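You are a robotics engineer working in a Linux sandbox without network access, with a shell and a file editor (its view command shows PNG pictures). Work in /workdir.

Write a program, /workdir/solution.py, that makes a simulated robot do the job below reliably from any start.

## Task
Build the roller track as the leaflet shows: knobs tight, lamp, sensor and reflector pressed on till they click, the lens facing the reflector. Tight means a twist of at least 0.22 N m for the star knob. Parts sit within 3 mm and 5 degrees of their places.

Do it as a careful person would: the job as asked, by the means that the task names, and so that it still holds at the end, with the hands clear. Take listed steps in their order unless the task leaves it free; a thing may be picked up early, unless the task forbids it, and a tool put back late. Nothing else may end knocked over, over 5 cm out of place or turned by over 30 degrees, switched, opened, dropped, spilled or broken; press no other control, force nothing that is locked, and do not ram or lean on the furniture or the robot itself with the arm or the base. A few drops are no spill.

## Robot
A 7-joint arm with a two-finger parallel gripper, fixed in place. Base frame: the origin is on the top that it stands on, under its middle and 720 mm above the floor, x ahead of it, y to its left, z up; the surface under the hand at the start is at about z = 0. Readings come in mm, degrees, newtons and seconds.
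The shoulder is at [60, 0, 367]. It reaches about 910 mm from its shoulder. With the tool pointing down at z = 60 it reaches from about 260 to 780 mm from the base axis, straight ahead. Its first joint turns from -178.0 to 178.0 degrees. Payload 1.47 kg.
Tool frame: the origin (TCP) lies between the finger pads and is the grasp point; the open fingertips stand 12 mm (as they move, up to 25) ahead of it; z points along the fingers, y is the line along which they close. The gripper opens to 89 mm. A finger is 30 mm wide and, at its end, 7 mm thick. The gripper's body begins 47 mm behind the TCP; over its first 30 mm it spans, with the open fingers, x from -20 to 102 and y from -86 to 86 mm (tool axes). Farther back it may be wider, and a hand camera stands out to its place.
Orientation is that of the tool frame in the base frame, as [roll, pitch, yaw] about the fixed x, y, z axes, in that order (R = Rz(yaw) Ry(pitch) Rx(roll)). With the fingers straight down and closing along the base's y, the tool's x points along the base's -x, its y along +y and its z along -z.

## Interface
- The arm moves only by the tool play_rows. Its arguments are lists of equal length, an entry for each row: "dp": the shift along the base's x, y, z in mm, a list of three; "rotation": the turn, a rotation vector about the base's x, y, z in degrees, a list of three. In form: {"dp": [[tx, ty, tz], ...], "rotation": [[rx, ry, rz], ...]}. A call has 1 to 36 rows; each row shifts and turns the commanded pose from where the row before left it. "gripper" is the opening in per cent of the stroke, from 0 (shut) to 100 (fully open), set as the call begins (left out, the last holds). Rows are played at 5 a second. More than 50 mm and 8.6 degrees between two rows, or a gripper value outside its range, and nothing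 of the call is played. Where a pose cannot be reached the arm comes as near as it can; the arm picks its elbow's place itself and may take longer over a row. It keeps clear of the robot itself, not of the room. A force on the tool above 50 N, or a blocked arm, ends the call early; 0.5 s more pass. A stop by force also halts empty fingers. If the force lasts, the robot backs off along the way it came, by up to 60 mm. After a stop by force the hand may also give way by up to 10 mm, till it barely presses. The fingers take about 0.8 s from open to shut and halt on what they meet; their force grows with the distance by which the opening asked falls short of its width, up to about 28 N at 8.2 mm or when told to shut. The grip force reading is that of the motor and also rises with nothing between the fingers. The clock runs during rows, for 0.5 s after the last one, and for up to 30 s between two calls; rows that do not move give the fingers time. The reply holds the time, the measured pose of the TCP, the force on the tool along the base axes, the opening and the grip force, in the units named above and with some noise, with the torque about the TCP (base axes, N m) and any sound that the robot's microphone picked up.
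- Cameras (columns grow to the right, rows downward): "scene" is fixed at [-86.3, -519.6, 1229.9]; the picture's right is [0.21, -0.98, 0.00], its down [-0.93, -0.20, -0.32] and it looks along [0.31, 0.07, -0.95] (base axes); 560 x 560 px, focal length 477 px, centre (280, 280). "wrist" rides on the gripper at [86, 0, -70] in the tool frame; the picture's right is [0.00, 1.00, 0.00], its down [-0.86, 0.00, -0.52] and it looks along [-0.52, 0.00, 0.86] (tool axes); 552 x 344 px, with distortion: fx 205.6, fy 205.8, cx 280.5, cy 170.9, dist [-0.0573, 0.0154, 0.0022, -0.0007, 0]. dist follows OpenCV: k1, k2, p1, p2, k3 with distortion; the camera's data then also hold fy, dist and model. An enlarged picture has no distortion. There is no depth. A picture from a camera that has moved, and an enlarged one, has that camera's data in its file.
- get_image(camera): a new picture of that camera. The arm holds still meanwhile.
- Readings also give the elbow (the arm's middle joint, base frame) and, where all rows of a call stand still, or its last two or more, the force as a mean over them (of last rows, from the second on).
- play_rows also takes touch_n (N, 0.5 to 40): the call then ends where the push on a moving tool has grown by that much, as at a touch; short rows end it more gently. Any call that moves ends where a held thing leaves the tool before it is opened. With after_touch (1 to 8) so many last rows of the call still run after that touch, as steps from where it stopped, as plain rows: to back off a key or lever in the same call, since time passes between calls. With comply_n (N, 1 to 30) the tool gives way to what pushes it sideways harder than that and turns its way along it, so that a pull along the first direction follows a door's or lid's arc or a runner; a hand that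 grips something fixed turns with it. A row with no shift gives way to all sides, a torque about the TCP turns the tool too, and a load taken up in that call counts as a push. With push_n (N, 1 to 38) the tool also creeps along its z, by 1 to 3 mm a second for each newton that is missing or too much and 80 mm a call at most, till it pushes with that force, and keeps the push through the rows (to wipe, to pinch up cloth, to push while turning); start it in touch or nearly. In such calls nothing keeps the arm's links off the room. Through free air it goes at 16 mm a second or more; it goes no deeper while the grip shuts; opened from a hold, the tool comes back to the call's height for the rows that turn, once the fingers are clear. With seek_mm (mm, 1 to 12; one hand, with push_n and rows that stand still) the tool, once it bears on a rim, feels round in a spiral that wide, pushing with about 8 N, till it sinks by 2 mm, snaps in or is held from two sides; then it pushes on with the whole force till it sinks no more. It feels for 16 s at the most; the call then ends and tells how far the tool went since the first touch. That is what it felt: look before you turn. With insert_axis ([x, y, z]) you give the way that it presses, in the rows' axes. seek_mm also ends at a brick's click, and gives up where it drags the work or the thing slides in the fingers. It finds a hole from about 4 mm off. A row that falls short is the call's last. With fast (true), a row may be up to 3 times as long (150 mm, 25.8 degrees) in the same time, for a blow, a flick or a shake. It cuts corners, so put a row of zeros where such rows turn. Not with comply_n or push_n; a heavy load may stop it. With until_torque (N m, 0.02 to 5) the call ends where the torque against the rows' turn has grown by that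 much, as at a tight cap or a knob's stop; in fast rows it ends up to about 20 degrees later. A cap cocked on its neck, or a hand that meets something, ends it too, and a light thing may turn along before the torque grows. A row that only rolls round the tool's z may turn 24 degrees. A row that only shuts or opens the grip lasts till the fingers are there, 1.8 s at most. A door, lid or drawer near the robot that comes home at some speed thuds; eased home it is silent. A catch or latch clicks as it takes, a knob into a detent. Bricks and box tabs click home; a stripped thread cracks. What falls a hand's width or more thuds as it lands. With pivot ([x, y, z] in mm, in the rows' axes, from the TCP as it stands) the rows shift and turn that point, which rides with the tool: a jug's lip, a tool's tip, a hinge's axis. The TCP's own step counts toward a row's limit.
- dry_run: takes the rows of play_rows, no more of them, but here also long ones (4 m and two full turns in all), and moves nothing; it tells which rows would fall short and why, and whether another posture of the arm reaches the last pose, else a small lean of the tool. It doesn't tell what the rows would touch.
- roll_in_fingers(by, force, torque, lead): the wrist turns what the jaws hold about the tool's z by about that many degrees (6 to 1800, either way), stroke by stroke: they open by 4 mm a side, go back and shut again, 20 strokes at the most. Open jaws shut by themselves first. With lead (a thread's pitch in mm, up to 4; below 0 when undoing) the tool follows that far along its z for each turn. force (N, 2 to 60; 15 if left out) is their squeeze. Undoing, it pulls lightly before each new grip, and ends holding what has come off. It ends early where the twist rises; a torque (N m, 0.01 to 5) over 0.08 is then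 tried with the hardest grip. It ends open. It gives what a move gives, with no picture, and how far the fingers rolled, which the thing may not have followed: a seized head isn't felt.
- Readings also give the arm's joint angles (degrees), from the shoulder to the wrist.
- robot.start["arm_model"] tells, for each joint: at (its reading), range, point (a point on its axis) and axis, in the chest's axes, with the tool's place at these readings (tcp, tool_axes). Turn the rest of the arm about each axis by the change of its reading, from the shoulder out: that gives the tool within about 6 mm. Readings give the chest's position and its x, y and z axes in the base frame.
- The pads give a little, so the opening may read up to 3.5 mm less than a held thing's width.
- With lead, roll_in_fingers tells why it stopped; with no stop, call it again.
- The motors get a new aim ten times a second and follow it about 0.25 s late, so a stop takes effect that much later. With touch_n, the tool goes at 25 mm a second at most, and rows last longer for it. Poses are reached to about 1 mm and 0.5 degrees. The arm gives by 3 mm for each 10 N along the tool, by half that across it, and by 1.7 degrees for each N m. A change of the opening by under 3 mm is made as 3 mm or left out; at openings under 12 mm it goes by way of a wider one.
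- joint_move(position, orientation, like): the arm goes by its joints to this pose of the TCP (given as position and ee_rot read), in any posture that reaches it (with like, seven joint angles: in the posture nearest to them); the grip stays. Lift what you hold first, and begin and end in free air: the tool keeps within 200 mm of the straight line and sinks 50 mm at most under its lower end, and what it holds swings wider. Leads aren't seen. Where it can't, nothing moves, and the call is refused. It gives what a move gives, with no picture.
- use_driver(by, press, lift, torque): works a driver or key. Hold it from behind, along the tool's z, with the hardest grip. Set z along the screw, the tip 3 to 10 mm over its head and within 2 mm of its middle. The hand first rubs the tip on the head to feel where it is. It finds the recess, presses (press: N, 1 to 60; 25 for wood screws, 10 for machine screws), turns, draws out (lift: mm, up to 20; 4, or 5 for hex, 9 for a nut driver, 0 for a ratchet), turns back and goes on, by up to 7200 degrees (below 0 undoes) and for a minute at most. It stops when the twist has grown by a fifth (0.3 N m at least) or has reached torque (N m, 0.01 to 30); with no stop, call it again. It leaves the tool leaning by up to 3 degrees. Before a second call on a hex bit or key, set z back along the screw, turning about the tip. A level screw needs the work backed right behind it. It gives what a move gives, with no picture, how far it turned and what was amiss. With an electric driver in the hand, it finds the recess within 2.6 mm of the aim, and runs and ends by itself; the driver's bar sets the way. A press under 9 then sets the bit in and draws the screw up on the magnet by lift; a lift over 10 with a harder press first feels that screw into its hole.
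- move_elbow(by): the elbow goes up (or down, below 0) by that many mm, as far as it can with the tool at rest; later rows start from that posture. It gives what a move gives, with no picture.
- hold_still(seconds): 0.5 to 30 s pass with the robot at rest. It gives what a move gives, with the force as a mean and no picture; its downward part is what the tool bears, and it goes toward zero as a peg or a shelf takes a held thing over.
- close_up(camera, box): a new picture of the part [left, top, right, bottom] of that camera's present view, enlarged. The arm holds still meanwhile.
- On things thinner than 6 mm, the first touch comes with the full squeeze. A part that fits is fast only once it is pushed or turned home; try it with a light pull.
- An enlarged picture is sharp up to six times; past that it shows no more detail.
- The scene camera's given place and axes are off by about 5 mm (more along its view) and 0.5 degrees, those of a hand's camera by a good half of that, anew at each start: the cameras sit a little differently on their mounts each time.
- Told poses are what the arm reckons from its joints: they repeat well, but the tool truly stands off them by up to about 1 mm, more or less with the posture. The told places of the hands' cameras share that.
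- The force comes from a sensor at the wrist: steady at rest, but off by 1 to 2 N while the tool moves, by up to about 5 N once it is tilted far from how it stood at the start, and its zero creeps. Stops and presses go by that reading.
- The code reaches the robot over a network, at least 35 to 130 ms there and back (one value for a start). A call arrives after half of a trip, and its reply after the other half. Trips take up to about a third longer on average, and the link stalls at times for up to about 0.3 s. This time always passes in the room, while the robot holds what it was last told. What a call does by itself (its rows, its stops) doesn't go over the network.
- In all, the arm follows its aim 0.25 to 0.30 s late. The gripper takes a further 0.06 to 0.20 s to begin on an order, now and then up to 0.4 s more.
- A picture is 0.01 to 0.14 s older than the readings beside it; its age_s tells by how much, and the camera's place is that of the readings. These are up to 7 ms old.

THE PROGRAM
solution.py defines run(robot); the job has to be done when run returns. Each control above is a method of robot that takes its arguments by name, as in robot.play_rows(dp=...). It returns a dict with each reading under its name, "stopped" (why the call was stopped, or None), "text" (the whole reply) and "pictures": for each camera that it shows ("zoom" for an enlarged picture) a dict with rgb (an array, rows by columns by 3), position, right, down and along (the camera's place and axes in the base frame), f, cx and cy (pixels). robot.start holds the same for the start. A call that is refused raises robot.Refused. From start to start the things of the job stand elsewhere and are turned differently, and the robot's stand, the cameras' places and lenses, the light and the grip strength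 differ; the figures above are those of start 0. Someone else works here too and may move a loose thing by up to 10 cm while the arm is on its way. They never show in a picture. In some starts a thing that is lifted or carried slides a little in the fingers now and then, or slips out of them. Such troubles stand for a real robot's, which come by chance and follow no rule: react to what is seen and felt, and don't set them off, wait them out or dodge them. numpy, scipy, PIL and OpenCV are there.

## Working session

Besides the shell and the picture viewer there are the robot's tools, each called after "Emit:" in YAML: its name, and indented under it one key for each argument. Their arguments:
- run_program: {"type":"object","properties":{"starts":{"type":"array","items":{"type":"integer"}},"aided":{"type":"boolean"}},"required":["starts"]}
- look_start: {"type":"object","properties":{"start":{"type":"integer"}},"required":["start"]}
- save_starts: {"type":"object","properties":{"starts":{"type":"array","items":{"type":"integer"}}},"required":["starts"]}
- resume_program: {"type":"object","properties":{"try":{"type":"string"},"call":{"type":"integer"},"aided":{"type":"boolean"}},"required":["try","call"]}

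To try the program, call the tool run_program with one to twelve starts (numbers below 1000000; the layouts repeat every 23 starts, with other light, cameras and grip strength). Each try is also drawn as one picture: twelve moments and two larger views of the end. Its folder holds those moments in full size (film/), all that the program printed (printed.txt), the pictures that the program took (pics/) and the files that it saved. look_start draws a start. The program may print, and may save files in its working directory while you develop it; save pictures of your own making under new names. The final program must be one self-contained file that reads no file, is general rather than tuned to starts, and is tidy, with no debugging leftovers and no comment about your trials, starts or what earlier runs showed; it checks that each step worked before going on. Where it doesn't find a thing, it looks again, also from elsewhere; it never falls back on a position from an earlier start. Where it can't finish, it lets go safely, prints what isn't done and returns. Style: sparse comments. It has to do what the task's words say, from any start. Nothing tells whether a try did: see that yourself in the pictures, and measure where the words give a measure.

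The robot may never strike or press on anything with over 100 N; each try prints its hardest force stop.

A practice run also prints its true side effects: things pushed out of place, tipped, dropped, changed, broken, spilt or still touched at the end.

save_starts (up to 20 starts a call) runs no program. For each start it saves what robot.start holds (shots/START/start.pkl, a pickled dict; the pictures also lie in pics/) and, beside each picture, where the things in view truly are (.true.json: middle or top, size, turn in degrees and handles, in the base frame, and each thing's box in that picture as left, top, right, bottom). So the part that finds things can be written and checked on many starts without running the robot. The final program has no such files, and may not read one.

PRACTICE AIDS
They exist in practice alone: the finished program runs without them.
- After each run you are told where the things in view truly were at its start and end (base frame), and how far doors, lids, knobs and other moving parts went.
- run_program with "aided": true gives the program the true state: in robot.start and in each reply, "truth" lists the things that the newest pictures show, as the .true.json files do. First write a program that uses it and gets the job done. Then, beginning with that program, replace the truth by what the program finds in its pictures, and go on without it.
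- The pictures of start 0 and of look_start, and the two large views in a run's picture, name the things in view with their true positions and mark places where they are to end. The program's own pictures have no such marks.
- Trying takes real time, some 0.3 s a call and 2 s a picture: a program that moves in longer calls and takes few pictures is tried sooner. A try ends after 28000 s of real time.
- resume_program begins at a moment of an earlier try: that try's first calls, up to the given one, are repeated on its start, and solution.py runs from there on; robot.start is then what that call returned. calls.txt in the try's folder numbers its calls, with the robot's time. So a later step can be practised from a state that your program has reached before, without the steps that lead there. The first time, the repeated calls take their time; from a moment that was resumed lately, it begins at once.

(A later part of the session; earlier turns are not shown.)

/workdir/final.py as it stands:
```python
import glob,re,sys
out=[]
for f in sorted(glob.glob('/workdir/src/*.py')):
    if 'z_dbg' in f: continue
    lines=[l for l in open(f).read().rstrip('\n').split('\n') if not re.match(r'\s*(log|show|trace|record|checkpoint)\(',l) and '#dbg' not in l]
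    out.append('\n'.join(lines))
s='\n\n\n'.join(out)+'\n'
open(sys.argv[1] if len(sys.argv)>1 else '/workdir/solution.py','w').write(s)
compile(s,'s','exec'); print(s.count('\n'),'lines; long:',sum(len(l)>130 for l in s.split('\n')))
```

```bash
cd /workdir && grep -v "^    [.#]" runs/041_start95/log.txt | cut -c1-200 | head -20; cat dev.py | head -30; sed -n '/^def refine/,/^def agreement/p' src/c_view.py; sed -n '/^class Edges/,/^def refine/p' src/c_view.py; grep -h "^  frame \[" runs/02[6-9]*/log.txt runs/03[0-2]*/log.txt | awk '{print $NF}' | cut -c1-7 | sort | tr '\n' ' '
```

```text
   calibrate [ 5.59  0.57  0.4   2.79 -2.27  1.64  0.28 -0.08 -0.21] 0.77
   frames [(90, 0.53), (90, 0.55), (90, 0.58), (90, 0.54), (90, 0.51), (90, 0.55), (90, 0.45), (-90, 0.52), (-90, 0.58), (-90, 0.76), (-90, 0.76), (-90, 0.53), (-90, 0.46), (-90, 0.43)]
   calibrate [-0.19  0.38 -0.12  2.7  -4.07  2.19  0.02 -0.08 -0.09] 0.82
   calibrate [ 0.01  0.    0.    2.69 -4.06  2.2   0.02 -0.08 -0.09] 0.82
   leaflet [ 499. -133.] -89 0.7 0.52
   leaflet [ 655. -429.] -32 0.33 0.17
   tray [322. 134.] 0 0.49 0.76
   cand guide rail [ 455. -464.   11.] -90 contrast 0.97 score 0.90
   cand guide rail [ 435. -145.   11.] 86 contrast 0.95 score 0.97
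   cand end stop [ 367. -418.   22.] -1 contrast 0.83 score 0.91
   cand steel roller [561. 178.  17.] 8 contrast 0.92 score 0.61
   cand steel roller [400. 133.  18.] 1 contrast 0.83 score 0.55
   cand steel roller [244.  71.  20.] 0 contrast 0.82 score 0.74
   cand steel roller [244. 133.  22.] 0 contrast 0.80 score 0.71
   cand steel roller [244. 196.  22.] 0 contrast 0.78 score 0.68
   cand brake roller [400.  72.  20.] -0 contrast 0.99 score 0.87
   cand signal lamp [ 554. -611.   26.] 0 contrast 0.76 score 0.86
   cand light sensor [457. 392.  25.] -2 contrast 0.75 score 0.26
   cand light sensor [ 230. -522.   25.] 67 contrast 0.74 score 0.71
   cand reflector [ 137. -678.   27.] 157 contrast 0.76 score 0.74
import glob,pickle,numpy as np,cv2
from sh import sheet
np.set_printoptions(precision=2,suppress=True,linewidth=170)
def source(): return '\n\n'.join(open(f).read() for f in sorted(glob.glob('/workdir/src/*.py')))
def load(r): return [p if p['rgb'].ndim==3 else p|dict(rgb=cv2.imdecode(p['rgb'],1)) for p in pickle.load(open((glob.glob(f'/workdir/runs/{r}/shots.pkl')+glob.glob(f'/workdir/runs/{r}*/shots.pkl'))[0],'rb'))]
for f in sorted(glob.glob('/workdir/src/*.py')): exec(compile(open(f).read(),f,'exec'))
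def draw(v,items,k=1,blockers=()):
    im=cv2.resize(v.rgb,None,fx=k,fy=k,interpolation=cv2.INTER_CUBIC).copy()
    for shape,T in items:
        eye=put(inv(T),v.eye); P,_,_,_,_,con=shape.outline(eye,5*norm(eye-shape.centre)/v.f/k); P=put(T,P)
        ok=~v.hidden(P,blockers)&(put(inv(v.T),P)[:,2]>20); uv=(v.project(P[ok])+.5)*k-.5
        for (a,b),c in zip(uv,con[ok]):
            if 0<=a<im.shape[1] and 0<=b<im.shape[0]: cv2.circle(im,(int(a*16),int(b*16)),12,(0,255,0) if c else (255,0,255),-1,cv2.LINE_AA,4)
    return im
from truth import TRUTH, frame_of
def views_of(r):
    out=[]
    for p in load(r):
        v=View(p,p.get('mount'),p['tool'],p['width']); v.table=p.get('table',np.zeros(3)); out.append(v)
    return out
def true_pose(n,x,y,z,yaw):
    if 'roller' in n: return flat(x,y,z,yaw+90)
    if n=='light sensor': return flat(x,y,0,yaw)@pose((0,-2.5,0))
    return flat(x,y,0,yaw)
def crop(v,items,centre,half=90,size=300,blockers=()):
    s=v.f/norm(v.eye-centre); k=size/(2*half*s); c=(v.project(centre)+.5)*k-.5
    im=draw(v,items,k,blockers); return cv2.getRectSubPix(im,(size,size),(float(c[0]),float(c[1])))
class Lazy:
    def __init__(self,run): self.S=pickle.load(open(f'/workdir/runs/{run}/shots.pkl','rb'))
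    def __getitem__(self,k):
def refine(edges_of, pose_of, x, spread, reach, rounds=3):
    """Fits the parameters x, each held to zero by its spread; pose_of(x) gives the pose and sets any camera correction."""
    x, spread = np.array(x, float), np.array(spread, float)
    free = np.flatnonzero(spread > 0)
    blurs = np.geomspace(reach / 2, 0.25, rounds * 4).reshape(rounds, 4)
    sets, H = [], np.diag(1 / spread[free] ** 2)
    for row in blurs:
        sets = [e for e in edges_of(pose_of(x), max(2.5 * row[0], 2)) if e.count]
        if not sets:
            break
        for blur in row:
            T = pose_of(x)
            gap, sure, sigma = (np.concatenate(c) for c in zip(*[e.pull(T, blur) for e in sets]))
            base = np.concatenate([e.moved(T) for e in sets])
            J = np.empty((len(base), len(free)))
            for column, k in enumerate(free):
                T = pose_of(x + 0.01 * (np.arange(len(x)) == k))
                J[:, column] = (np.concatenate([e.moved(T) for e in sets]) - base) / 0.01
            weighted = J.T * (sure / sigma ** 2)
            H = weighted @ J + np.diag(1 / spread[free] ** 2)
            x[free] += np.linalg.solve(H, weighted @ gap - x[free] / spread[free] ** 2)
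    T = pose_of(x)
    found, total = np.sum([e.support(T) for e in sets] + [(0, 1e-6)], 0)
    return x, found / total, total


def fit(views, shape, T, spread, reach, blockers=(), about=None, rounds=3):
    """Refines a pose. The spreads are along and about the axes of the pose 'about' (default: level, at the shape's middle)."""
    about = pose(put(T, shape.centre)) if about is None else about
    rest = inv(about) @ T

    def pose_of(x):
        return about @ twist(x) @ rest

    def edges_of(now, within):
        return [Edges(v, shape, now, within, blockers) for v in views]

    x, quality, amount = refine(edges_of, pose_of, np.zeros(6), spread, reach, rounds)
    return pose_of(x), quality, amount


def agreement(views, shape, T, blockers=()):
class Edges:
    """For points on a shape's edges: the edges that a picture shows near them, as offsets along the normal."""

    def __init__(self, view, shape, T, reach, blockers=(), spacing=7, pick=None):
        self.view = view
        eye = put(inv(T), view.eye)
        depth = max(norm(eye - shape.centre), 60)
        points, along, side, length, tone, contour = shape.outline(eye, spacing * depth / view.f)
        world = put(T, points)
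        keep = view.shows(world, 3)
        if pick is not None:
            keep &= pick(points, tone, contour)
        keep[keep] = ~view.hidden(world[keep], blockers)
        self.count = int(keep.sum())
        if self.count < 6:
            self.count = 0
            return
        self.points, self.tone, self.contour, world = points[keep], tone[keep], contour[keep], world[keep]
        self.start = view.project(world)
        tangent = view.project(world + 0.1 * along[keep] @ T[:3, :3].T) - self.start
        self.weight = np.minimum(norm(tangent) * 10 * length[keep] / spacing, 1.5)
        tangent = unit(tangent)
        self.normal = tangent[:, ::-1] * [1, -1]
        outward = view.project(world + 0.1 * side[keep] @ T[:3, :3].T) - self.start
        self.normal *= np.where(np.sum(self.normal * outward, 1) < 0, -1, 1)[:, None]
        self.scale = view.f / put(inv(view.T), world)[:, 2]
        half = int(np.clip(reach * np.median(self.scale), 4, 70)) + 3
        steps = np.arange(-half, half + 1.0)
        line = self.start[:, None] + steps[:, None] * self.normal[:, None]
        rgb = np.mean([lookup(view.smooth, line + k * tangent[:, None]) for k in (-2, 0, 2)], 0)
        profile = log_colour(rgb)
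        change = norm(rgb[:, 2:] - rgb[:, :-2])
        before, here, after = change[:, :-2], change[:, 1:-1], change[:, 2:]
        contrast = norm((profile[:, 3:-1] - profile[:, 1:-3]) * [1, 1.5, 1.5])
        strength = contrast ** 2 / (contrast ** 2 + 0.07 ** 2) * ((here >= before) & (here > after))
        strength *= view.inside(line[:, 2:-2], 1) * self.likeness(profile)
        offset = steps[2:-2] + 0.5 * (before - after) / np.minimum(before - 2 * here + after, -1e-6)
        best = np.argsort(-strength, 1)[:, :6]
        self.strength = np.take_along_axis(strength, best, 1)
        self.offset = np.where(self.strength > 0, np.take_along_axis(offset, best, 1), 0)

    def likeness(self, profile):
        """On the contour and round a roller's cap, favours steps from the thing's own colour to another."""
        result = np.full((self.count, profile.shape[1] - 4), 0.6)
        for tone in set(self.tone) & set(TONES):
            rows = (self.tone == tone) & (self.contour | (tone == "cap"))
            if not rows.any():
                continue
            own = np.pad(TONES[tone](*np.moveaxis(profile[rows] - self.view.table, -1, 0)), ((0, 0), (1, 1)), "edge")
            brighter = profile[rows, 4:, 0] - profile[rows, :-4, 0]
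            if tone == "cap":
                result[rows] = 0.02 + 3 * own[:, :-6] * ramp(brighter, 0.03, 0.15)
            elif tone in GLOSSY:
                span = int(GLOSSY[tone] * np.median(self.scale)) + 1
                inward = cv2.dilate(own, np.ones((1, span)), anchor=(span - 1, 0))
                result[rows] = 0.1 + 1.9 * inward[:, :-6] * (1 - 0.9 * own[:, 5:-1])
            else:
                step = own[:, :-6] * (1 - 0.75 * own[:, 6:])
                if tone == "black":  # it takes on the hue of bright things nearby
                    dark = ramp(profile[rows, :-4, 0] - self.view.table[0], -0.2, -0.5)
                    step = np.maximum(step, 0.7 * ramp(brighter, 0.2, 0.5) * dark)
                result[rows] = 0.1 + 0.9 * step
        return result

    def moved(self, T):
        return np.sum((self.view.project(put(T, self.points)) - self.start) * self.normal, 1)

    def pull(self, T, blur):
        """How far each point is from its likeliest edge (px), and how sure that is."""
        gap = self.offset - self.moved(T)[:, None]
        sigma = np.maximum(blur * self.scale, 0.9)
        odds = self.strength * np.exp(-0.5 * (gap / sigma[:, None]) ** 2)
        total = odds.sum(1)
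        return (odds * gap).sum(1) / (total + 1e-9), total / (total + 0.15) * self.weight, sigma

    def support(self, T, within=0.5):
        gap = self.offset - self.moved(T)[:, None]
        slack = np.maximum(within * self.scale, 1.2)[:, None]
        mirrored = (2.5 * self.scale * (self.tone == "steel"))[:, None]
        near = (gap < slack) & (gap > -slack - mirrored) & (self.strength > 0.12)
        return np.sum(near.any(1) * self.weight), self.weight.sum()


def refine(edges_of, pose_of, x, spread, reach, rounds=3):
-44.942 -44.973 -45.030 -45.047 -89.861 -89.872 -89.932 -89.942 -89.945 -89.946 -89.952 -89.956 -89.959 -89.962 -89.977 -89.984 -89.990 -89.991 -89.999 -90.002 -90.012 -90.016 -90.021 -90.021 -90.025 -90.026 -90.028 -90.029 -90.029 -90.033 -90.034 -90.042 -90.046 -90.047 -90.052 -90.054 -90.056 -90.061 -90.062 -90.075 -90.076 -90.088 -90.089 -90.136 -90.145 -90.180 -90.192 
```

```bash
cd /workdir && python3 final.py && md5sum solution.py tmp/final_v2.py && wc -l src/*.py solution.py
```

```text
2225 lines; long: 0
c55a6fc331a3c70fdcdd5bbf765b88b6  solution.py
c55a6fc331a3c70fdcdd5bbf765b88b6  tmp/final_v2.py
   221 src/a_geo.py
   152 src/b_shapes.py
   256 src/c_view.py
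   335 src/d_find.py
   196 src/e_arm.py
   453 src/f_plan.py
   632 src/g_job.py
    84 src/z_dbg.py
  2225 solution.py
  4554 total
```

```bash
cd /workdir && cat src/g_job.py
```

```text
# ---------------------------------------------------------------- the job

class Step:
    """A part's place on the frame, the height over it at which the part begins to go on, and at which it then rests."""

    def __init__(self, kind, place, lead_in, rest=0):
        self.kind, self.place, self.lead_in, self.rest = kind, place, lead_in, rest
        self.thing = None

    def holds(self, T):
        """Whether a part at a pose (in the frame's axes) is on this place, fastened or not."""
        offset, centre, period = inv(self.place) @ T, SHAPES[self.kind].centre, SYMMETRY.get(self.kind, 360)
        shift = put(offset, centre) - centre
        askew = max(angle(offset[:3, 2], Z), abs(wrap(heading(offset[:3, 0]), period)) * (period > 15))
        return norm(shift[:2]) < 3 and -3 < shift[2] < self.rest + 3 and askew < 5


def leaflet_steps():
    return ([Step("steel roller", flat(u, 0, TOP - 8, 90), 23) for u in SLOTS[:5]]
            + [Step("brake roller", flat(SLOTS[5], 0, TOP - 8, 90), 23)]
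            + [Step("guide rail", flat(0, 80, TOP), 16), Step("guide rail", flat(0, -80, TOP, 180), 16)]
            + [Step("star knob", flat(u, v, TOP + 3), 13, THREAD) for u, v in STUDS]
            + [Step("end stop", flat(PIN_U, 0, TOP, 90), 26),
               Step("reflector", flat(PEG_U, SIDE_V, TOP, 180), 15, 1),
               Step("light sensor", flat(PEG_U, -SIDE_V, TOP), 15, 1),
               Step("signal lamp", flat(SOCKET_U, SIDE_V, TOP), 12, 1)])


TRIES = 8
THREAD = 6.2  # mm, at one turn each
TIGHT = 0.22  # N m
CLICKING = ("reflector", "light sensor", "signal lamp")
FACINGS = (0, 25, -25, 90, 180, 270)
TURNS = {"star knob": (0, 30), "reflector": FACINGS, "light sensor": FACINGS}
NUDGES = [(0, 0), (0, 0), (1.5, 0), (-1.5, 0), (0, 1.5), (0, -1.5)]


class Trouble(Exception):
    """A step didn't go as it should."""


class Job:
    def __init__(self, robot):
        self.arm = Arm(robot)
        self.kin = self.arm.kin
        self.steps = leaflet_steps()
        self.world, self.surveyed = None, False
        self.held = self.grasp = self.in_hand = None
        self.focus = self.arm.T[:3, 3]
        self.offsets = itertools.cycle((0, -30, 15))
        self.unfound = 0

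    # ------------------------------------------------------------ looking

    def wide_views(self):
        width, height = self.arm.camera.size
        self.arm.wait()
        return [self.arm.picture((left, 0, left + 0.58 * width, 0.58 * height)) for left in (0, 0.42 * width)]

    def sweep(self, centre):
        """Wide pictures from high stops round the shoulder, with the camera first to one side and then to the other."""
        arm, views = self.arm, []
        bearing = max(np.clip(heading(centre - self.kin.shoulder), -90, 25) + next(self.offsets), -90)
        stops = [self.kin.perch(bearing + b, 90) for b in (75, 45, 15, -15, -42)]
        stops += [self.kin.perch(bearing + b, -90) for b in (-45, -15, 15, 45, 75)]
        if self.world:
            self.travel(stops[0], STROKE)
        else:
            arm.follow([shifted(arm.T, Z * (400 - arm.T[2, 3]))], opening=STROKE)
        for stop in stops:
            arm.reposture(stop)
            views += self.wide_views()
        return views

    def frame_views(self):
        """Close views of the frame from all sides."""
        arm, world, views = self.arm, self.world, []
        goals = [world.frame @ flat(u, 0, 170, yaw) @ pose(R=DOWN) for u, yaw in ((100, 90), (100, 0), (-40, 270), (-80, 180))]
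        for goal in sorted((T for T in goals if world.posture(T) is not None), key=lambda T: world.posture(T)[6]):
            self.travel(goal, STROKE)
            arm.wait()
            views.append(arm.picture(np.tile(arm.camera.size, 2) * [0.19, 0, 0.81, 0.62]))
        return views

    def survey(self):
        arm = self.arm
        scene = View(arm.robot.start["pictures"]["scene"])
        blue = np.argwhere(scene.rgb[..., 2] > 1.5 * scene.rgb[..., 0] + 10)[:, ::-1]
        guesses = [np.median(scene.on_level(blue, TOP), 0)] if len(blue) > 50 else []
        for centre in guesses + [self.kin.from_polar(b, 400, 0, 0, 0, 0)[:3, 3] for b in (-30, -90, 25)]:
            views = self.sweep(centre)
            arm.table[:] = table_colour(views, centre)
            frame = find_frame(views, centre)
            if frame is not None:
                break
        else:
            raise Trouble("the frame isn't in sight")
        ground = Ground(views, frame)
        self.world = world = World(self.kin, frame, ground, find_fixtures(ground, frame))
        chart = Chart(views, world.middle, 640, 3, world.masks())
        for kind in KINDS:
            world.things += find_parts(chart, ground, kind, world.bodies())
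        ground.explain(world.bodies())
        close = nearest_views(views, FRAME, frame, []) + self.frame_views()
        world.frame = calibrate(close, frame, 4, blockers=[(t.shape, t.T) for t in world.things])[0]
        log("  frame", world.frame[:2, 3], heading(world.frame[:3, 0]))
        self.surveyed = True
        self.hunt(views, world.middle, 640)
        ground.explain(world.bodies())

    def hunt(self, views, centre, half):
        """Looks for the missing parts in pictures of a region, and examines what may be one."""
        world = self.world
        for kind in filter(world.missing, KINDS):
            tried = []
            for thing in world.search(views, kind, centre, half, world.missing(kind) + 3):
                is_new = all(norm(thing.centre - t.centre) > 20 for t in world.things + tried)
                if is_new and world.missing(kind) and thing.score > 0.15:
                    tried.append(thing)
                    world.things.append(thing)
                    self.examine(thing)
        world.ground.explain(world.bodies(), 3)
        log("  known", [(t.kind.split()[-1], *t.centre.round().astype(int).tolist(), round(heading(t.T[:3, 0])), round(float(t.score), 2)) for t in world.loose()])

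    def update(self, views, centre, half):
        """Brings the loose things up to date with new pictures of a region."""
        world = self.world
        for thing in world.loose():
            others = world.bodies(thing)
            if sum(shown(view, thing.shape, thing.T, others) > 0.7 for view in views) > 1:
                seen = match(views, thing.kind, [thing.T], others, 5)
                log(f"  check {thing.kind} {seen.centre.round()} score {seen.score:.2f}")
                if seen.score < 0.3:
                    world.things.remove(thing)
        self.hunt(views, centre, half)

    def look_round(self, place, step):
        """Looks at what has changed round a place, and over the whole table for a part that is newly missed or now needed."""
        world, offset, views = self.world, (place - self.kin.shoulder)[:2], []
        for spin in np.array([80, -80]) * (1 if self.arm.joints[6] > 0 else -1):
            radii = np.clip(norm(offset), 340, (580, 500, 420))
            stops = (self.kin.from_polar(heading(offset), radius, 320, 0, 0, spin) for radius in radii)
            self.travel(next(filter(world.is_free, stops), self.kin.perch(heading(offset), spin)), STROKE)
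            views += self.wide_views()
        self.update(views, place, 300)
        if sum(map(world.missing, KINDS)) > self.unfound or (step and not world.loose(step.kind)):
            views = self.sweep(world.middle)
            world.ground.extend(views)
            self.update(views, world.middle, 640)
        self.unfound = sum(map(world.missing, KINDS))

    def examine(self, thing):
        """Finds out from three sides how a thing lies. If it isn't there, it counts as missing."""
        arm, world, views, reach = self.arm, self.world, [], thing.shape.radius + 25
        thing.sure, thing.examined = False, True
        for T, opening in list(world.viewpoints(thing.centre))[::1 if arm.joints[6] < 0 else -1]:
            self.travel(T, opening)
            arm.wait()
            views.append(arm.look(thing.centre + corners((-reach, reach), (-reach, reach), [0])))
        found = world.search(views, thing.kind, thing.centre, reach + 35, 2, thing) if views else []
        thing.sure = bool(found) and found[0].score > min(KINDS[thing.kind].clear, 0.42)
        if thing.sure:
            thing.T, thing.score = found[0].T, found[0].score
        else:
            world.things.remove(thing)
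        log(f"  examined {thing.kind} {thing.centre.round(1)} up {thing.T[2, :3].round(2)} yaw {heading(thing.T[:3, 0]):.0f} {[round(float(t.score), 2) for t in found]}")
        for view in views: show(view, [(thing.shape, thing.T)])  #dbg
        return thing.sure

    def make_sure(self, thing):
        if not thing.sure and not self.examine(thing):
            raise Trouble(f"the {thing.kind} isn't where it was")

    def close_view(self, thing):
        self.arm.wait()
        return self.arm.look(put(thing.T, swept(thing.shape.vertices, X, [-12, 12])))

    def sight(self, thing):
        """Updates a loose thing's pose from close by; tells whether it was clearly seen."""
        view = self.close_view(thing)
        yaws = TURNS.get(thing.kind, [0]) if thing.is_upright else [0]
        seen = match([view], thing.kind, [thing.T @ flat(0, 0, 0, yaw) for yaw in yaws], self.world.bodies(thing), 7)
        log(f"  sight {thing.kind} {seen.centre.round(1)} moved {untwist(inv(thing.T) @ seen.T).round(1)} score {seen.score:.2f}")
        show(view, [(thing.shape, seen.T)])
        if seen.score > KINDS[thing.kind].clear:
            thing.T = seen.T
        return seen.score > KINDS[thing.kind].clear

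    def inspect(self):
        """Updates the held part's pose in the hand; it may have slid between the pads."""
        arm, thing = self.arm, self.held
        arm.wait()
        self.check_grip()
        thing.T = T = arm.T @ self.in_hand
        if self.grasp.hold.style == "rough" or self.grasp.hold.droop:
            return
        view = arm.look(put(T, swept(thing.shape.vertices, Z, [-8, 8])))
        about = pose(put(T, self.grasp.hold.centre), arm.T[:3, :3])
        veils = view.veils(self.world.lookalikes(thing.kind, thing) if thing.kind == "guide rail" else [])

        def slide(start, end):
            return untwist(inv(about) @ end @ inv(start) @ about) * [1, 0, 1, 0, 1, 0]

        def tried(guess, spread, reach, doubt):
            found, quality, _ = fit([view], thing.shape, guess, spread, reach, veils, about)
            doubt += 0.03 * max(-slide(T, found)[2] - 3, 0)
            doubt += 0 if thing.is_long else min(0.012 * norm(slide(guess, found)), 0.15)
            return quality * np.sqrt(agreement([view], thing.shape, found)) - doubt, found

        tight = [2, 0.8, 1.5, 0, 2 * thing.is_long, 0.4]
        fits = [tried(T, tight, 3, 0), tried(T, [4, 0.8, 4, 0, 6, 0.4], 6, 0.07), tried(T, [6, 0.8, 8, 0, 12, 0.4], 12, 0.12),
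                tried(arm.T @ self.grasp.in_hand, tight, 3, 0.03)]
        if max(score for score, _ in fits) < 0.42:
            slides = 12 * np.arange(-int(thing.shape.radius / 15), thing.shape.radius / 15)
            view = arm.look(swept(put(T, thing.shape.vertices), arm.T[:3, 0], slides))
            fits += [tried(about @ twist([x, 0, z, 0, pitch, 0]) @ inv(about) @ T, [5, 0.8, 5, 0, 7, 0.4], 7, 0.2)
                     for x, z, pitch in itertools.product(slides, (0, 9), range(-45, 46, 15))]
        found = max(fits, key=lambda row: row[0])[1]
        log(f"  hand#{len(SHOTS) - 1} H{int(np.argmax([f[0] for f in fits]))} {' '.join(map(str, untwist(inv(about) @ found @ inv(T) @ about)[[0, 1, 2, 4]].round(1)))} {max(f[0] for f in fits):.2f}")
        show(view, [(thing.shape, found)])
        thing.T = about @ twist(slide(T, found)) @ inv(about) @ T
        self.in_hand = inv(arm.T) @ thing.T

    def confirm(self, step, views):
        """Checks that a fitted part sits in its place; if it doesn't, it counts as loose again."""
        world, thing = self.world, step.thing
        others = world.bodies(thing)
        views = nearest_views(views, thing.shape, thing.T, others, 2)
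        yaws, spread = ((0, 20, 40), 15) if thing.kind == "star knob" else ([0], 2)
        fits = [fit(views, thing.shape, thing.T @ flat(0, 0, 0, yaw), [2, 2, 0, 0, 0, spread], 3, others) for yaw in yaws]
        T, quality, _ = max(fits, key=lambda row: row[1])
        tones = agreement(views, thing.shape, T, others) if views else 0
        log(f"  confirm {thing.kind} off {untwist(inv(thing.T) @ T).round(1)} quality {quality:.2f} tones {tones:.2f}")
        for view in views[:len(views) == 1]: show(view, [(thing.shape, T)])  #dbg
        if quality * np.sqrt(tones) > 0.3 and step.holds(inv(world.frame) @ T):
            return
        self.focus = thing.centre
        if not self.examine(thing) or not step.holds(inv(world.frame) @ thing.T):
            step.thing, thing.fitted = None, False
            raise Trouble(f"the {step.kind} doesn't sit in its place")

    # ------------------------------------------------------------ moving

    def is_lost(self):
        return self.held and self.arm.width < 0.65 * self.grasp.hold.least

    def check_grip(self):
        if self.is_lost():
            self.focus = self.arm.T[:3, 3]
            raise Trouble(f"the {self.held.kind} slipped out")

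    def move(self, path, step, **options):
        """A move through free air."""
        stop = self.arm.follow(path, step, **options)
        self.check_grip()
        if stop:
            raise Trouble(stop)

    def cross(self, goal, opening):
        """Goes to a pose by a clear way; tells whether it got there."""
        arm, droop = self.arm, self.grasp.hold.droop if self.held else 0
        load = hand_points(round(max(arm.width, opening or 0)), False)
        if self.held:
            load = np.vstack([load, swept(put(self.in_hand, part_points(self.held.kind)), Z, range(0, droop + 1, 65))])
        path = self.world.route(arm.T, arm.joints[6], goal, load, self.world.bodies(self.held), 2 * droop)
        if path is None:
            return False
        self.move(path, 32 if self.held else 42, opening=opening)
        if (25 if arm.joints[3] < 165 else 10) < abs(arm.joints[2]) < 80 and goal[2, 3] < 300:
            arm.call("move_elbow", by=200)
        return row_count(arm.T, goal, 20) < 0.3

    def unwind(self, goal, opening):
        """Brings the joints back to their plain posture, high up and far from the wall."""
        arm, kin = self.arm, self.kin
        bearing, *_, spin = kin.polar(arm.T, arm.joints[6])
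        bearing = min(np.arange(-110, 71, 10), key=lambda b: abs(b - bearing) - 3 * self.world.elbow_room(kin.perch(b, 0)))
        self.cross(kin.perch(bearing, np.clip(spin, -150, 150)), opening)
        if arm.T[2, 3] < 280:
            self.move([shifted(arm.T, Z * (330 - arm.T[2, 3]))], 25)
        log("  unwind", arm.joints.round())
        arm.reposture(kin.perch(bearing, np.clip(wrap(kin.polar(goal, 0)[5]), -120, 120)))
        self.check_grip()

    def travel(self, goal, opening=None):
< truncated lines 286-305 >
...       self.move([shifted(arm.T, 50 * Z)], 12)

    def make_room(self, thing, target):
        """Where a thing is hard to grip, drags it clear or takes a neighbour away."""
        world = self.world
        for _ in range(4):
            self.make_sure(thing)
            grasp = world.grasp(thing, target)
            cost = grasp.cost - RIGHTING * thing.rest[1] if grasp else 40
            if cost > 14 and not thing.examined:
                thing.sure = False
            elif drag := world.drag(thing, target, cost):
                log(f"  drag {thing.kind} cost {cost:.1f} by {drag[1].round()}")
                self.drag(thing, *drag)
            elif other := world.obstacle(thing, target, cost):
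                log(f"  obstacle {other.kind} for {thing.kind} cost {cost:.1f}")
                self.pick(other)
                self.park()
            else:
                break

    def approach(self, thing, target):
        """Brings the open hand over a thing; gives the grasp."""
        arm, doubts = self.arm, 0
        self.focus = thing.centre
        self.make_room(thing, target)
        for looks in range(6):
            self.make_sure(thing)
            grasp = self.world.grasp(thing, target, near=arm.T)
            if grasp is None:
                thing.sure, thing.bumps = False, []
                raise Trouble(f"there is no way to grip the {thing.kind}")
            log(f"  grasp {thing.kind} cost {grasp.cost:.1f} hold {grasp.hold.centre} open {grasp.opening} direct {grasp.direct} z {grasp.T[:3, 2].round(2)} rest {grasp.rest[1]}")
            if looks and row_count(arm.T, grasp.above, 12) < 1.6:
                break
            thing.failed.append(grasp.T)
            self.travel(grasp.above, grasp.opening)
            thing.failed.pop()
            if not self.sight(thing):
                thing.sure, doubts = doubts > 0, doubts + 1
        return grasp

    def take(self, thing, grasp):
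        arm, thing.sure = self.arm, False
        thing.failed.append(grasp.T)
        if row_count(arm.T, grasp.above, 12) > 1.6:
            self.travel(grasp.above, grasp.opening)
        self.move([grasp.above], 15, opening=grasp.opening)
        arm.follow([between(grasp.above, grasp.T, 0.4)], 12, touch_n=6) or arm.follow([grasp.T], 12, touch_n=6)
        short = norm(arm.T[:3, 3] - grasp.T[:3, 3])
        if grasp.hold.style == "scrape" and not arm.state["stopped"]:
            arm.follow([shifted(arm.T, -7 * Z)], 1.5, touch_n=2)
        if short > (3 if grasp.direct else 9):
            if len(thing.failed) > 1 or self.world.intrusion(put(grasp.T, hand_points(grasp.opening + 30, False))):
                thing.bumps.append((thing.centre, under_fingers(arm.T, arm.width, 90 if thing.is_long else 15)))
            raise Trouble("the fingers met something")
        arm.grip(0)
        if not grasp.hold.least < arm.width < grasp.hold.width + 12:
            arm.grip(grasp.opening)
            raise Trouble(f"the fingers missed the {thing.kind}")
        self.held, self.grasp, self.in_hand = thing, grasp, shifted(grasp.in_hand, Z * short * (short > 2))

    def lift(self, *shifts):
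        """Lifts the held part; if it is caught, lets go of it where it was."""
        arm = self.arm
        path = [shifted(arm.T, shift) for shift in (0, *shifts)]
        stop = arm.follow(path[1:], 12, touch_n=12)
        self.check_grip()
        if stop or norm(np.array(arm.state["torque"])) > 0.5:
            arm.follow([T for T in path[::-1] if T[2, 3] < arm.T[2, 3] + 2] or path[:1], 8, touch_n=15)
            self.release()
            raise Trouble("a part is caught")

    def pick(self, thing, target=None):
        """Takes a thing up; tells whether it can be fitted at the target in that grip."""
        grasp = self.approach(thing, target)
        self.take(thing, grasp)
        thing.snags.append(grasp.lift[1])
        self.lift(*grasp.lift)
        thing.failed, thing.bumps, thing.snags = [], [], []
        self.inspect()
        return grasp.direct

    def release(self, spare=12):
        arm = self.arm
        self.held.T, self.held = arm.T @ self.in_hand, None
        arm.grip(self.grasp.hold.width + spare)
        arm.follow([shifted(arm.T, -60 * arm.T[:3, 2])], 18)

    def park(self):
        """Sets the held part down on the bare table, upright or a turn nearer to it."""
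        arm, thing, ground = self.arm, self.held, self.world.ground
        target = next(self.world.frame @ step.place for step in self.steps if step.kind == thing.kind and not step.thing)
        for _ in range(3):
            plan = self.world.parking(thing, self.in_hand, self.grasp, target)
            if plan is None:
                break
            T, place = plan
            log(f"  park {thing.kind} at {place[:3, 3].round()} up {place[2, :3].round(1)} z {T[:3, 2].round(2)}")
            self.focus = place[:3, 3]
            thing.bad_places.append(place)
            way = [*self.grasp.hold.arc(place), 50 * Z]
            self.travel(shifted(T, way[0]))
            self.inspect()
            T = tool_poses(thing.kind, self.in_hand, place)[0]
            self.move([shifted(T, shift) for shift in way], 10)
            arm.follow([shifted(T, -16 * Z)], 8, touch_n=4)
            self.check_grip()
            above = arm.T[2, 3] - T[2, 3]
            if above < 12 + 15 * (self.grasp.hold.style == "rough"):
                self.release(20 if abs(T[2, 1]) < 0.7 else 6)
                thing.T, thing.sure = place, self.grasp.rest[1] == 0 and abs(above) < 3
                return
            ground.unknown |= ground.chart.covered([(thing.bulk, place)], [10], 40)
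            ground.explain([])
            self.move([shifted(T, 90 * Z)], 14)
        raise Trouble(f"there is no room to set the {thing.kind} down")

    def recover(self, step):
        """Frees the hand after a trouble and looks at what has happened."""
        arm, place = self.arm, self.focus
        if self.is_lost():
            self.world.things.remove(self.held)
            self.held = None
        if self.held:
            self.lift(Z * np.clip(150 - arm.T[2, 3], 1, 50))
            self.inspect()
            self.park()
        elif arm.T[2, 3] < 140:
            arm.follow([shifted(arm.T, -50 * arm.T[:3, 2])], 12, touch_n=12)
        self.look_round(place, step)

    # ------------------------------------------------------------ fitting

    def lower(self, step):
        """Sets the held part onto its place, feeling for the way in."""
        arm, world, thing = self.arm, self.world, self.held
        target = world.frame @ step.place
        self.focus = target[:3, 3]
        cost, T = world.seating(thing, self.in_hand, self.grasp.hold.width, target, arm.joints[6])
        if cost == np.inf:
            raise Trouble(f"the {thing.kind} can't be fitted in this grip")
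        self.travel(shifted(T, (step.lead_in + 22) * Z))
        for nudge in NUDGES:
            self.inspect()
            T = min(tool_poses(thing.kind, self.in_hand, target @ flat(*nudge)), key=lambda V: row_count(V, arm.T, 1e3))
            if world.posture(T) is None:
                break
            self.move([shifted(T, (step.lead_in + 14) * Z)], 10)
            arm.follow([shifted(T, -5 * Z)], 3, touch_n=4)
            log("  touch", (arm.T @ self.in_hand)[:3, 3] - target[:3, 3])
            if arm.T[2, 3] - T[2, 3] > step.rest + 2.5:
                arm.push(7, 8, comply_n=1)
                log("  felt", (arm.T @ self.in_hand)[:3, 3] - target[:3, 3])
            self.check_grip()
            if arm.T[2, 3] - T[2, 3] < step.rest + 3:
                return
            self.lift((T[2, 3] + step.lead_in + 22 - arm.T[2, 3]) * Z)
        raise Trouble(f"the {thing.kind} won't go on")

    def is_fast(self):
        """Tries the held part with a light pull."""
        arm = self.arm
        arm.rows([Z] * 4)
        arm.rows([Z] * 5, touch_n=3)
        arm.wait()
        log("  pull", arm.force)
        return arm.force[2] < -2.2

    def press(self):
        """Pushes ever harder till the part clicks; gives up if it skids."""
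        arm, start = self.arm, self.arm.T
        for force in (12, 19, 25, 31, 37):
            if arm.has_clicked or arm.push(force, 8) or norm((arm.T - start)[:2, 3]) > 3.5:
                break
        if not arm.has_clicked and not self.is_fast():
            raise Trouble(f"the {self.held.kind} doesn't click on")

    def twist_home(self, axis):
        """Turns a seated knob in small steps, till it is well tight or the pads ride up its lobes; gives the twist."""
        arm, width, twists, peak = self.arm, self.arm.width, [0, 0], 0
        for count in range(14):
            arm.swivel(axis, 3, 3)
            twists.append(arm.twist)
            level = np.median(twists[-3:])
            peak = max(peak, level)
            if level > 1.6 * TIGHT or arm.width > width + 0.8 or (count > 4 and level < 0.07):
                break
        log("  twists", twists[2:], arm.width)
        return peak

    def tighten(self, step):
        """Screws the held knob down, stroke by stroke."""
        arm = self.arm
        target = self.world.frame @ step.place
        axis = target[:3, 3]
        start, span = self.world.stroke(self.held, self.grasp.in_hand, shifted(target, 1.5 * Z))
        if not span:
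            raise Trouble("there is no room to turn the knob")

        def turned():
            return (heading(start[:3, 0]) - heading(arm.T[:3, 0]) + 45) % 360 - 45

        arm.swivel(axis, span - turned(), 8, push_n=5, comply_n=2, insert_axis=[0, 0, -1], until_torque=0.2)
        seated, twists, left = False, [], 360 * (THREAD + 3)
        while left > 0:
            used = turned()
            if used > span - 42 or twists:
                arm.grip(44)
                arm.swivel(axis, -60 * round(used / 60), 22, fast=True)
                used -= 60 * round(used / 60)
                arm.follow([flat(*axis[:2], 0, -used) @ flat(*-axis[:2]) @ start], 10)
                arm.grip(0)
                if not 26 < arm.width < 37:
                    raise Trouble("the knob came off")
            if seated:
                twists.append(self.twist_home(axis))
                if twists[-1] > 1.3 * TIGHT or sum(t > 1.1 * TIGHT for t in twists) > 1:
                    return
                seated = twists[-1] > 0.1
            else:
                if SHORT: return  #dbg
                seated = arm.swivel(axis, span - used, 8, span / 360, until_torque=0.12) or arm.twist > 0.1
                log(f"  turned from {used:.0f} twist {arm.twist} width {arm.width} {seated}")
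            left -= max(turned() - used, 20)
        self.release()
        raise Trouble("the knob doesn't get tight")

    def choose(self, step):
        """The loose part that is best taken for a step."""
        world, best, worst = self.world, None, np.inf
        things = sorted(world.loose(step.kind), key=lambda t: norm(t.centre - self.arm.T[:3, 3]))
        if not things:
            raise Trouble(f"the {step.kind} isn't in sight")
        for thing in [t for t in things if world.in_frame(t)] or things:
            grasp = len(things) > 1 and world.grasp(thing, world.frame @ step.place, worst=min(worst, 12))
            cost = grasp.cost if grasp else 50 + len(thing.failed)
            if cost < worst:
                best, worst = thing, cost - 2
        return best

    def retake(self, thing, target):
        """Grips a part that is on its place but may not be fast; a knob, where a stroke begins."""
        grasp = self.approach(thing, target)
        if thing.kind == "star knob":
            start = self.world.stroke(thing, grasp.in_hand, target)[0]
            yaw = 60 * round(wrap(heading(start[:3, 0]) - heading(grasp.T[:3, 0])) / 60)
            grasp.T = flat(*thing.centre[:2], 0, yaw) @ flat(*-thing.centre[:2]) @ grasp.T
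        self.take(thing, grasp)

    def install(self, step):
        world, target = self.world, self.world.frame @ step.place
        thing, fastened = self.choose(step), step.kind == "star knob" or step.kind in CLICKING
        self.focus = thing.centre
        self.make_sure(thing)
        self.arm.sounds.clear()
        if not step.holds(inv(world.frame) @ thing.T):
            for _ in range(6):
                if self.pick(thing, target):
                    break
                self.park()
            else:
                raise Trouble(f"there is no grip for fitting the {step.kind}")
            self.arm.sounds.clear()
            self.lower(step)
        elif fastened:
            self.retake(thing, target)
        if fastened:
            self.tighten(step) if step.kind == "star knob" else self.press()
        if self.held:
            self.release()
        step.thing, thing.fitted, thing.T = thing, True, target
        self.confirm(step, [self.close_view(thing)])

    def clear_frame(self, step):
        """Takes away what lies in or on the frame; one part for this step can stay."""
        inside = sorted(filter(self.world.in_frame, self.world.loose()), key=lambda t: t.kind == step.kind)
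        for thing in inside:
            if (thing is not inside[-1] or thing.kind != step.kind) and self.world.in_frame(thing):
                self.pick(thing)
                self.park()

    def review(self):
        views = self.frame_views()
        for step in self.steps:
            self.confirm(step, views)

    def build(self):
        troubles, troubled = collections.Counter(), False
        while True:
            step = next((step for step in self.steps if not step.thing), None)
            try:
                if not self.surveyed:
                    self.survey()
                elif troubled:
                    self.recover(step)
                if not troubled: checkpoint(self, sum(bool(s.thing) for s in self.steps))  #dbg
                if step is None:
                    return self.review()
                self.clear_frame(step)
                self.install(step)
                troubled = False
            except (Trouble, ValueError, self.arm.robot.Refused) as trouble:
                log("TROUBLE", trouble)
                troubles[step] += 1
                troubled = True
                if troubles[step] > TRIES:
                    raise
                print(f"Looking again, because {trouble}.")

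    def finish(self):
        """Lets go of whatever is held and lifts the hand clear."""
        arm = self.arm
        if self.held:
            arm.follow([shifted(arm.T, -arm.T[2, 3] * Z)], 10, touch_n=4)
            self.release()
        arm.follow([shifted(arm.T, Z * max(220 - arm.T[2, 3], 0))], 25)


def run(robot):
    job = Job(robot)
    try:
        job.build()
    except Exception as trouble:
        left = [step.kind for step in job.steps if not step.thing] or ["the last check"]
        print(f"Stopped, because {trouble}. Not done: {', '.join(left)}.")
    with contextlib.suppress(robot.Refused):
        job.finish()
```

```bash
cd /workdir && sed -n 283,308p src/g_job.py && cat src/e_arm.py
```

```text
        self.check_grip()

    def travel(self, goal, opening=None):
        if self.arm.is_wound or not self.cross(goal, opening) or self.arm.is_wound:
            self.unwind(goal, opening)
            if not self.cross(goal, opening):
                raise Trouble("the arm finds no way")

    def drag(self, thing, T, shift):
        """Presses the shut fingertips on a thing and draws it along the table."""
        arm, before = self.arm, thing.T
        self.travel(shifted(T, 50 * Z), 0)
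        thing.sure = self.sight(thing)
        self.make_sure(thing)
        T = shifted(T, thing.centre - put(before, thing.shape.centre))
        self.travel(shifted(T, 50 * Z), 0)
        thing.sure, thing.drags = False, thing.drags + 1
        if arm.follow([shifted(T, 15 * Z), shifted(T, -8 * Z)], 8, touch_n=3) and arm.T[2, 3] - T[2, 3] < 4:
            count = int(norm(shift) / 4)
            arm.push(9, 4)
            arm.rows([shift / count] * count, push_n=9, insert_axis=[0, 0, -1], touch_n=28)
            thing.T = shifted(thing.T, (arm.T - T)[:3, 3] * [1, 1, 0])
        self.move([shifted(arm.T, 50 * Z)], 12)

    def make_room(self, thing, target):
        """Where a thing is hard to grip, drags it clear or takes a neighbour away."""
# ---------------------------------------------------------------- the arm

DOWN = np.diag([1.0, -1.0, -1.0])
STILL = [0.0, 0.0, 0.0]


class Kinematics:
    """The arm's joints, with the elbow kept upright."""

    def __init__(self, start):
        model = start["arm_model"]
        chest = pose(start["chest position"], np.array(start["chest axes"]).T)
        self.at = np.array(model["at"])
        self.points = put(chest, model["point"])
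        self.axes = unit(np.array(model["axis"]) @ chest[:3, :3].T)
        self.tool = chest @ pose(model["tcp"], np.array(model["tool_axes"]).T)
        self.limits = np.array(model["range"]) + np.outer([5, 5, 5, 4, 20, 5, 12], [1, -1])
        self.limits[3, 0] = 24
        self.shoulder = self.points[1]

    def forward(self, q):
        R, t, points, axes = np.eye(3), np.zeros(3), np.empty((7, 3)), np.empty((7, 3))
        for k in range(7):
            points[k], axes[k] = R @ self.points[k] + t, R @ self.axes[k]
            R = R @ turn(self.axes[k], q[k] - self.at[k])
            t = points[k] - R @ self.points[k]
        return pose(t, R) @ self.tool, points, axes

    def may_reach(self, T):
        wrist = T[:3, 3] - 247 * T[:3, 2] - self.shoulder
        return norm(wrist - 76 * unit(wrist - (wrist @ T[:3, 2]) * T[:3, 2])) < 655

    def solve(self, T, seed=None):
        """The joint angles for a pose, or None."""
        if seed is None:
            wrist = T[:3, 3] - 247 * T[:3, 2] - self.shoulder
            bend = np.degrees(np.arccos(np.clip((norm(wrist) - 76) / 660, 0.2, 0.97)))
            lift = 85 - bend - np.degrees(np.arcsin(unit(wrist)[2]))
            spin = wrap(heading(wrist) - heading(T[:3, 0]))
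            q = np.array([heading(wrist), lift, 0, 2 * bend + 10, 0, max(170 - lift - 2 * bend, 25), spin])
        else:
            q = np.array(seed, float)
        for _ in range(25):
            now, points, axes = self.forward(q)
            R = T[:3, :3] @ now[:3, :3].T
            error = np.r_[(T[:3, 3] - now[:3, 3]) / 300, (R - R.T)[[2, 0, 1], [1, 2, 0]] / 2]
            if np.abs(error).max() < 1e-3:
                return q if np.all((q > self.limits[:, 0]) & (q < self.limits[:, 1])) and np.trace(R) > 2 else None
            J = np.r_[np.cross(axes, now[:3, 3] - points).T / 300, axes.T]
            J[:, 2] *= 0.15
            step = J.T @ np.linalg.solve(J @ J.T + 1e-4 * np.eye(6), error)
            step[2] *= 0.15
            q += np.degrees(step) * min(1, 0.4 / np.abs(step).max())
        return None

    def polar(self, T, roll):
        """Bearing, radius, height, lean (two angles) and the spin nearest to the last joint's angle."""
        p = T[:3, 3] - self.shoulder * [1, 1, 0]
        R = turn(Z, -heading(p)) @ T[:3, :3]
        lean = unit(np.cross(-Z, R[:, 2])) * angle(-Z, R[:, 2])
        spin = -heading(Rotation.from_rotvec(-lean, degrees=True).apply(R[:, 0]))
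        return np.array([heading(p), norm(p[:2]), p[2], lean[0], lean[1], roll + wrap(spin - roll)])

    def from_polar(self, bearing, radius, height, lean_x, lean_y, spin):
        lean = Rotation.from_rotvec([lean_x, lean_y, 0], degrees=True).as_matrix()
        return flat(*self.shoulder[:2], 0, bearing) @ pose((radius, 0, height), lean @ turn(Z, -spin) @ DOWN)

    def perch(self, bearing, spin):
        """A pose high over the table, with the upper arm about upright."""
        return self.from_polar(bearing, 430, 380, 0, 0, spin)


def between(A, B, share):
    R = Rotation.from_rotvec(rotvec(B @ inv(A)) * share, degrees=True).as_matrix()
    return pose(A[:3, 3] + share * (B[:3, 3] - A[:3, 3]), R @ A[:3, :3])


def row_count(A, B, step):
    return max(norm(B[:3, 3] - A[:3, 3]) / step, norm(rotvec(B @ inv(A))) / 8.0)


class Arm:
    def __init__(self, robot):
        self.robot = robot
        self.state = robot.start
        self.kin = Kinematics(robot.start)
        self.mount = np.eye(4)
        self.table = np.zeros(3)
        self.camera = View(robot.start["pictures"]["wrist"])
        self.camera_place = inv(self.T) @ self.camera.told
        self.sounds = []

    @property
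    def T(self):
        return pose(self.state["position"], Rotation.from_euler("xyz", self.state["ee_rot"], degrees=True).as_matrix())

    @property
    def joints(self):
        return np.array(self.state["joint angles"])

    @property
    def is_wound(self):
        return abs(self.joints[2]) > 55 or abs(self.joints[4]) > 115

    @property
    def width(self):
        return self.state["grip_width"]

    @property
    def twist(self):
        """The clockwise twist that the hand gives."""
        return self.state["torque"][2]

    @property
    def force(self):
        return np.array(self.state.get("mean force", self.state["contact_force"]), float)

    @property
    def has_clicked(self):
        return any("snap" in sound or "click" in sound for sound in self.sounds)

    def call(self, name, **arguments):
        self.state = getattr(self.robot, name)(**arguments)
        self.sounds += [str(self.state["heard"])] if "heard" in self.state else []
        trace(self, name, arguments)
        return self.state["stopped"]

    def rows(self, shifts, turns=None, opening=None, **options):
        """Plays rows, in as many calls as they need; gives the reason of a stop."""
        shifts = np.array(shifts, float).reshape(-1, 3)
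        turns = np.zeros_like(shifts) if turns is None else np.array(turns, float)
        if opening is not None:
            options["gripper"] = float(np.clip(100 * opening / STROKE, 0, 100))
        for k in np.array_split(np.arange(len(shifts)), (len(shifts) + 35) // 36):
            if self.call("play_rows", dp=shifts[k].tolist(), rotation=turns[k].tolist(), **options):
                break
        return self.state["stopped"]

    def steps(self, path, step, start=None):
        """Rows along the poses, starting and ending gently."""
        path = [self.T if start is None else start, *path]
        marks = np.cumsum([0] + [row_count(a, b, step) + 1e-6 for a, b in zip(path, path[1:])])
        count = int(np.ceil(marks[-1]))
        pace = np.ones(count) if count < 3 else np.r_[0.4, np.ones(count), 0.4]
        poses = [path[0]]
        for mark in np.cumsum(pace) / pace.sum() * marks[-1]:
            k = min(np.searchsorted(marks, mark), len(path) - 1)
            poses.append(between(path[k - 1], path[k], (mark - marks[k - 1]) / (marks[k] - marks[k - 1])))
        return ([b[:3, 3] - a[:3, 3] for a, b in zip(poses, poses[1:])],
                [rotvec(b @ inv(a)) for a, b in zip(poses, poses[1:])])

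    def follow(self, path, step=40, **options):
        return self.rows(*self.steps(path, step), **options)

    def push(self, force, rows=6, **options):
        return self.rows([STILL] * rows, push_n=force, insert_axis=[0, 0, -1], **options)

    def swivel(self, point, degrees, step, sink=0.0, **options):
        """Turns the tool clockwise about the vertical through a point."""
        count = int(abs(degrees) / step - 0.01) + 1
        poses = [flat(*point[:2], -sink * k, -degrees * k) @ flat(*-point[:2]) @ self.T for k in np.linspace(0, 1, count + 1)]
        return self.rows(np.diff([T[:3, 3] for T in poses], axis=0), [-Z * degrees / count] * count, **options)

    def grip(self, opening):
        self.rows([STILL], opening=opening)

    def wait(self, seconds=0.5):
        self.call("hold_still", seconds=seconds)

    def reposture(self, T):
        """Swings the joints to the plain posture for a pose, in stages if it won't go at once."""
        for stages in (1, 2, 4):
            with contextlib.suppress(self.robot.Refused):
                for q in np.linspace(self.joints, self.kin.solve(T), stages + 1)[1:]:
                    stage = self.kin.forward(q)[0]
                    self.call("joint_move", position=stage[:3, 3].tolist(), like=q.tolist(),
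                              orientation=Rotation.from_matrix(stage[:3, :3]).as_euler("xyz", degrees=True).tolist())
                return

    def picture(self, box):
        picture = self.robot.close_up(camera="wrist", box=[int(b) for b in box])["pictures"]["zoom"]
        view = View(picture, self.mount, self.T, round(self.width))
        view.table = self.table
        record(picture, self)
        return view

    def look(self, points):
        """An enlarged picture that takes in the points, as far as the camera sees them."""
        self.camera.told = self.T @ self.camera_place
        size = self.camera.size
        pixels = np.clip(self.camera.project(points), 0, size)
        low, high = pixels.min(0), pixels.max(0)
        half = np.minimum(np.maximum((high - low) / 2 + 8, 30), (170, 130))
        half = np.minimum(np.maximum(half, half[::-1] * 0.7), size / 2)
        middle = np.clip((low + high) / 2, half, size - half)
        return self.picture([*(middle - half), *(middle + half)])
```

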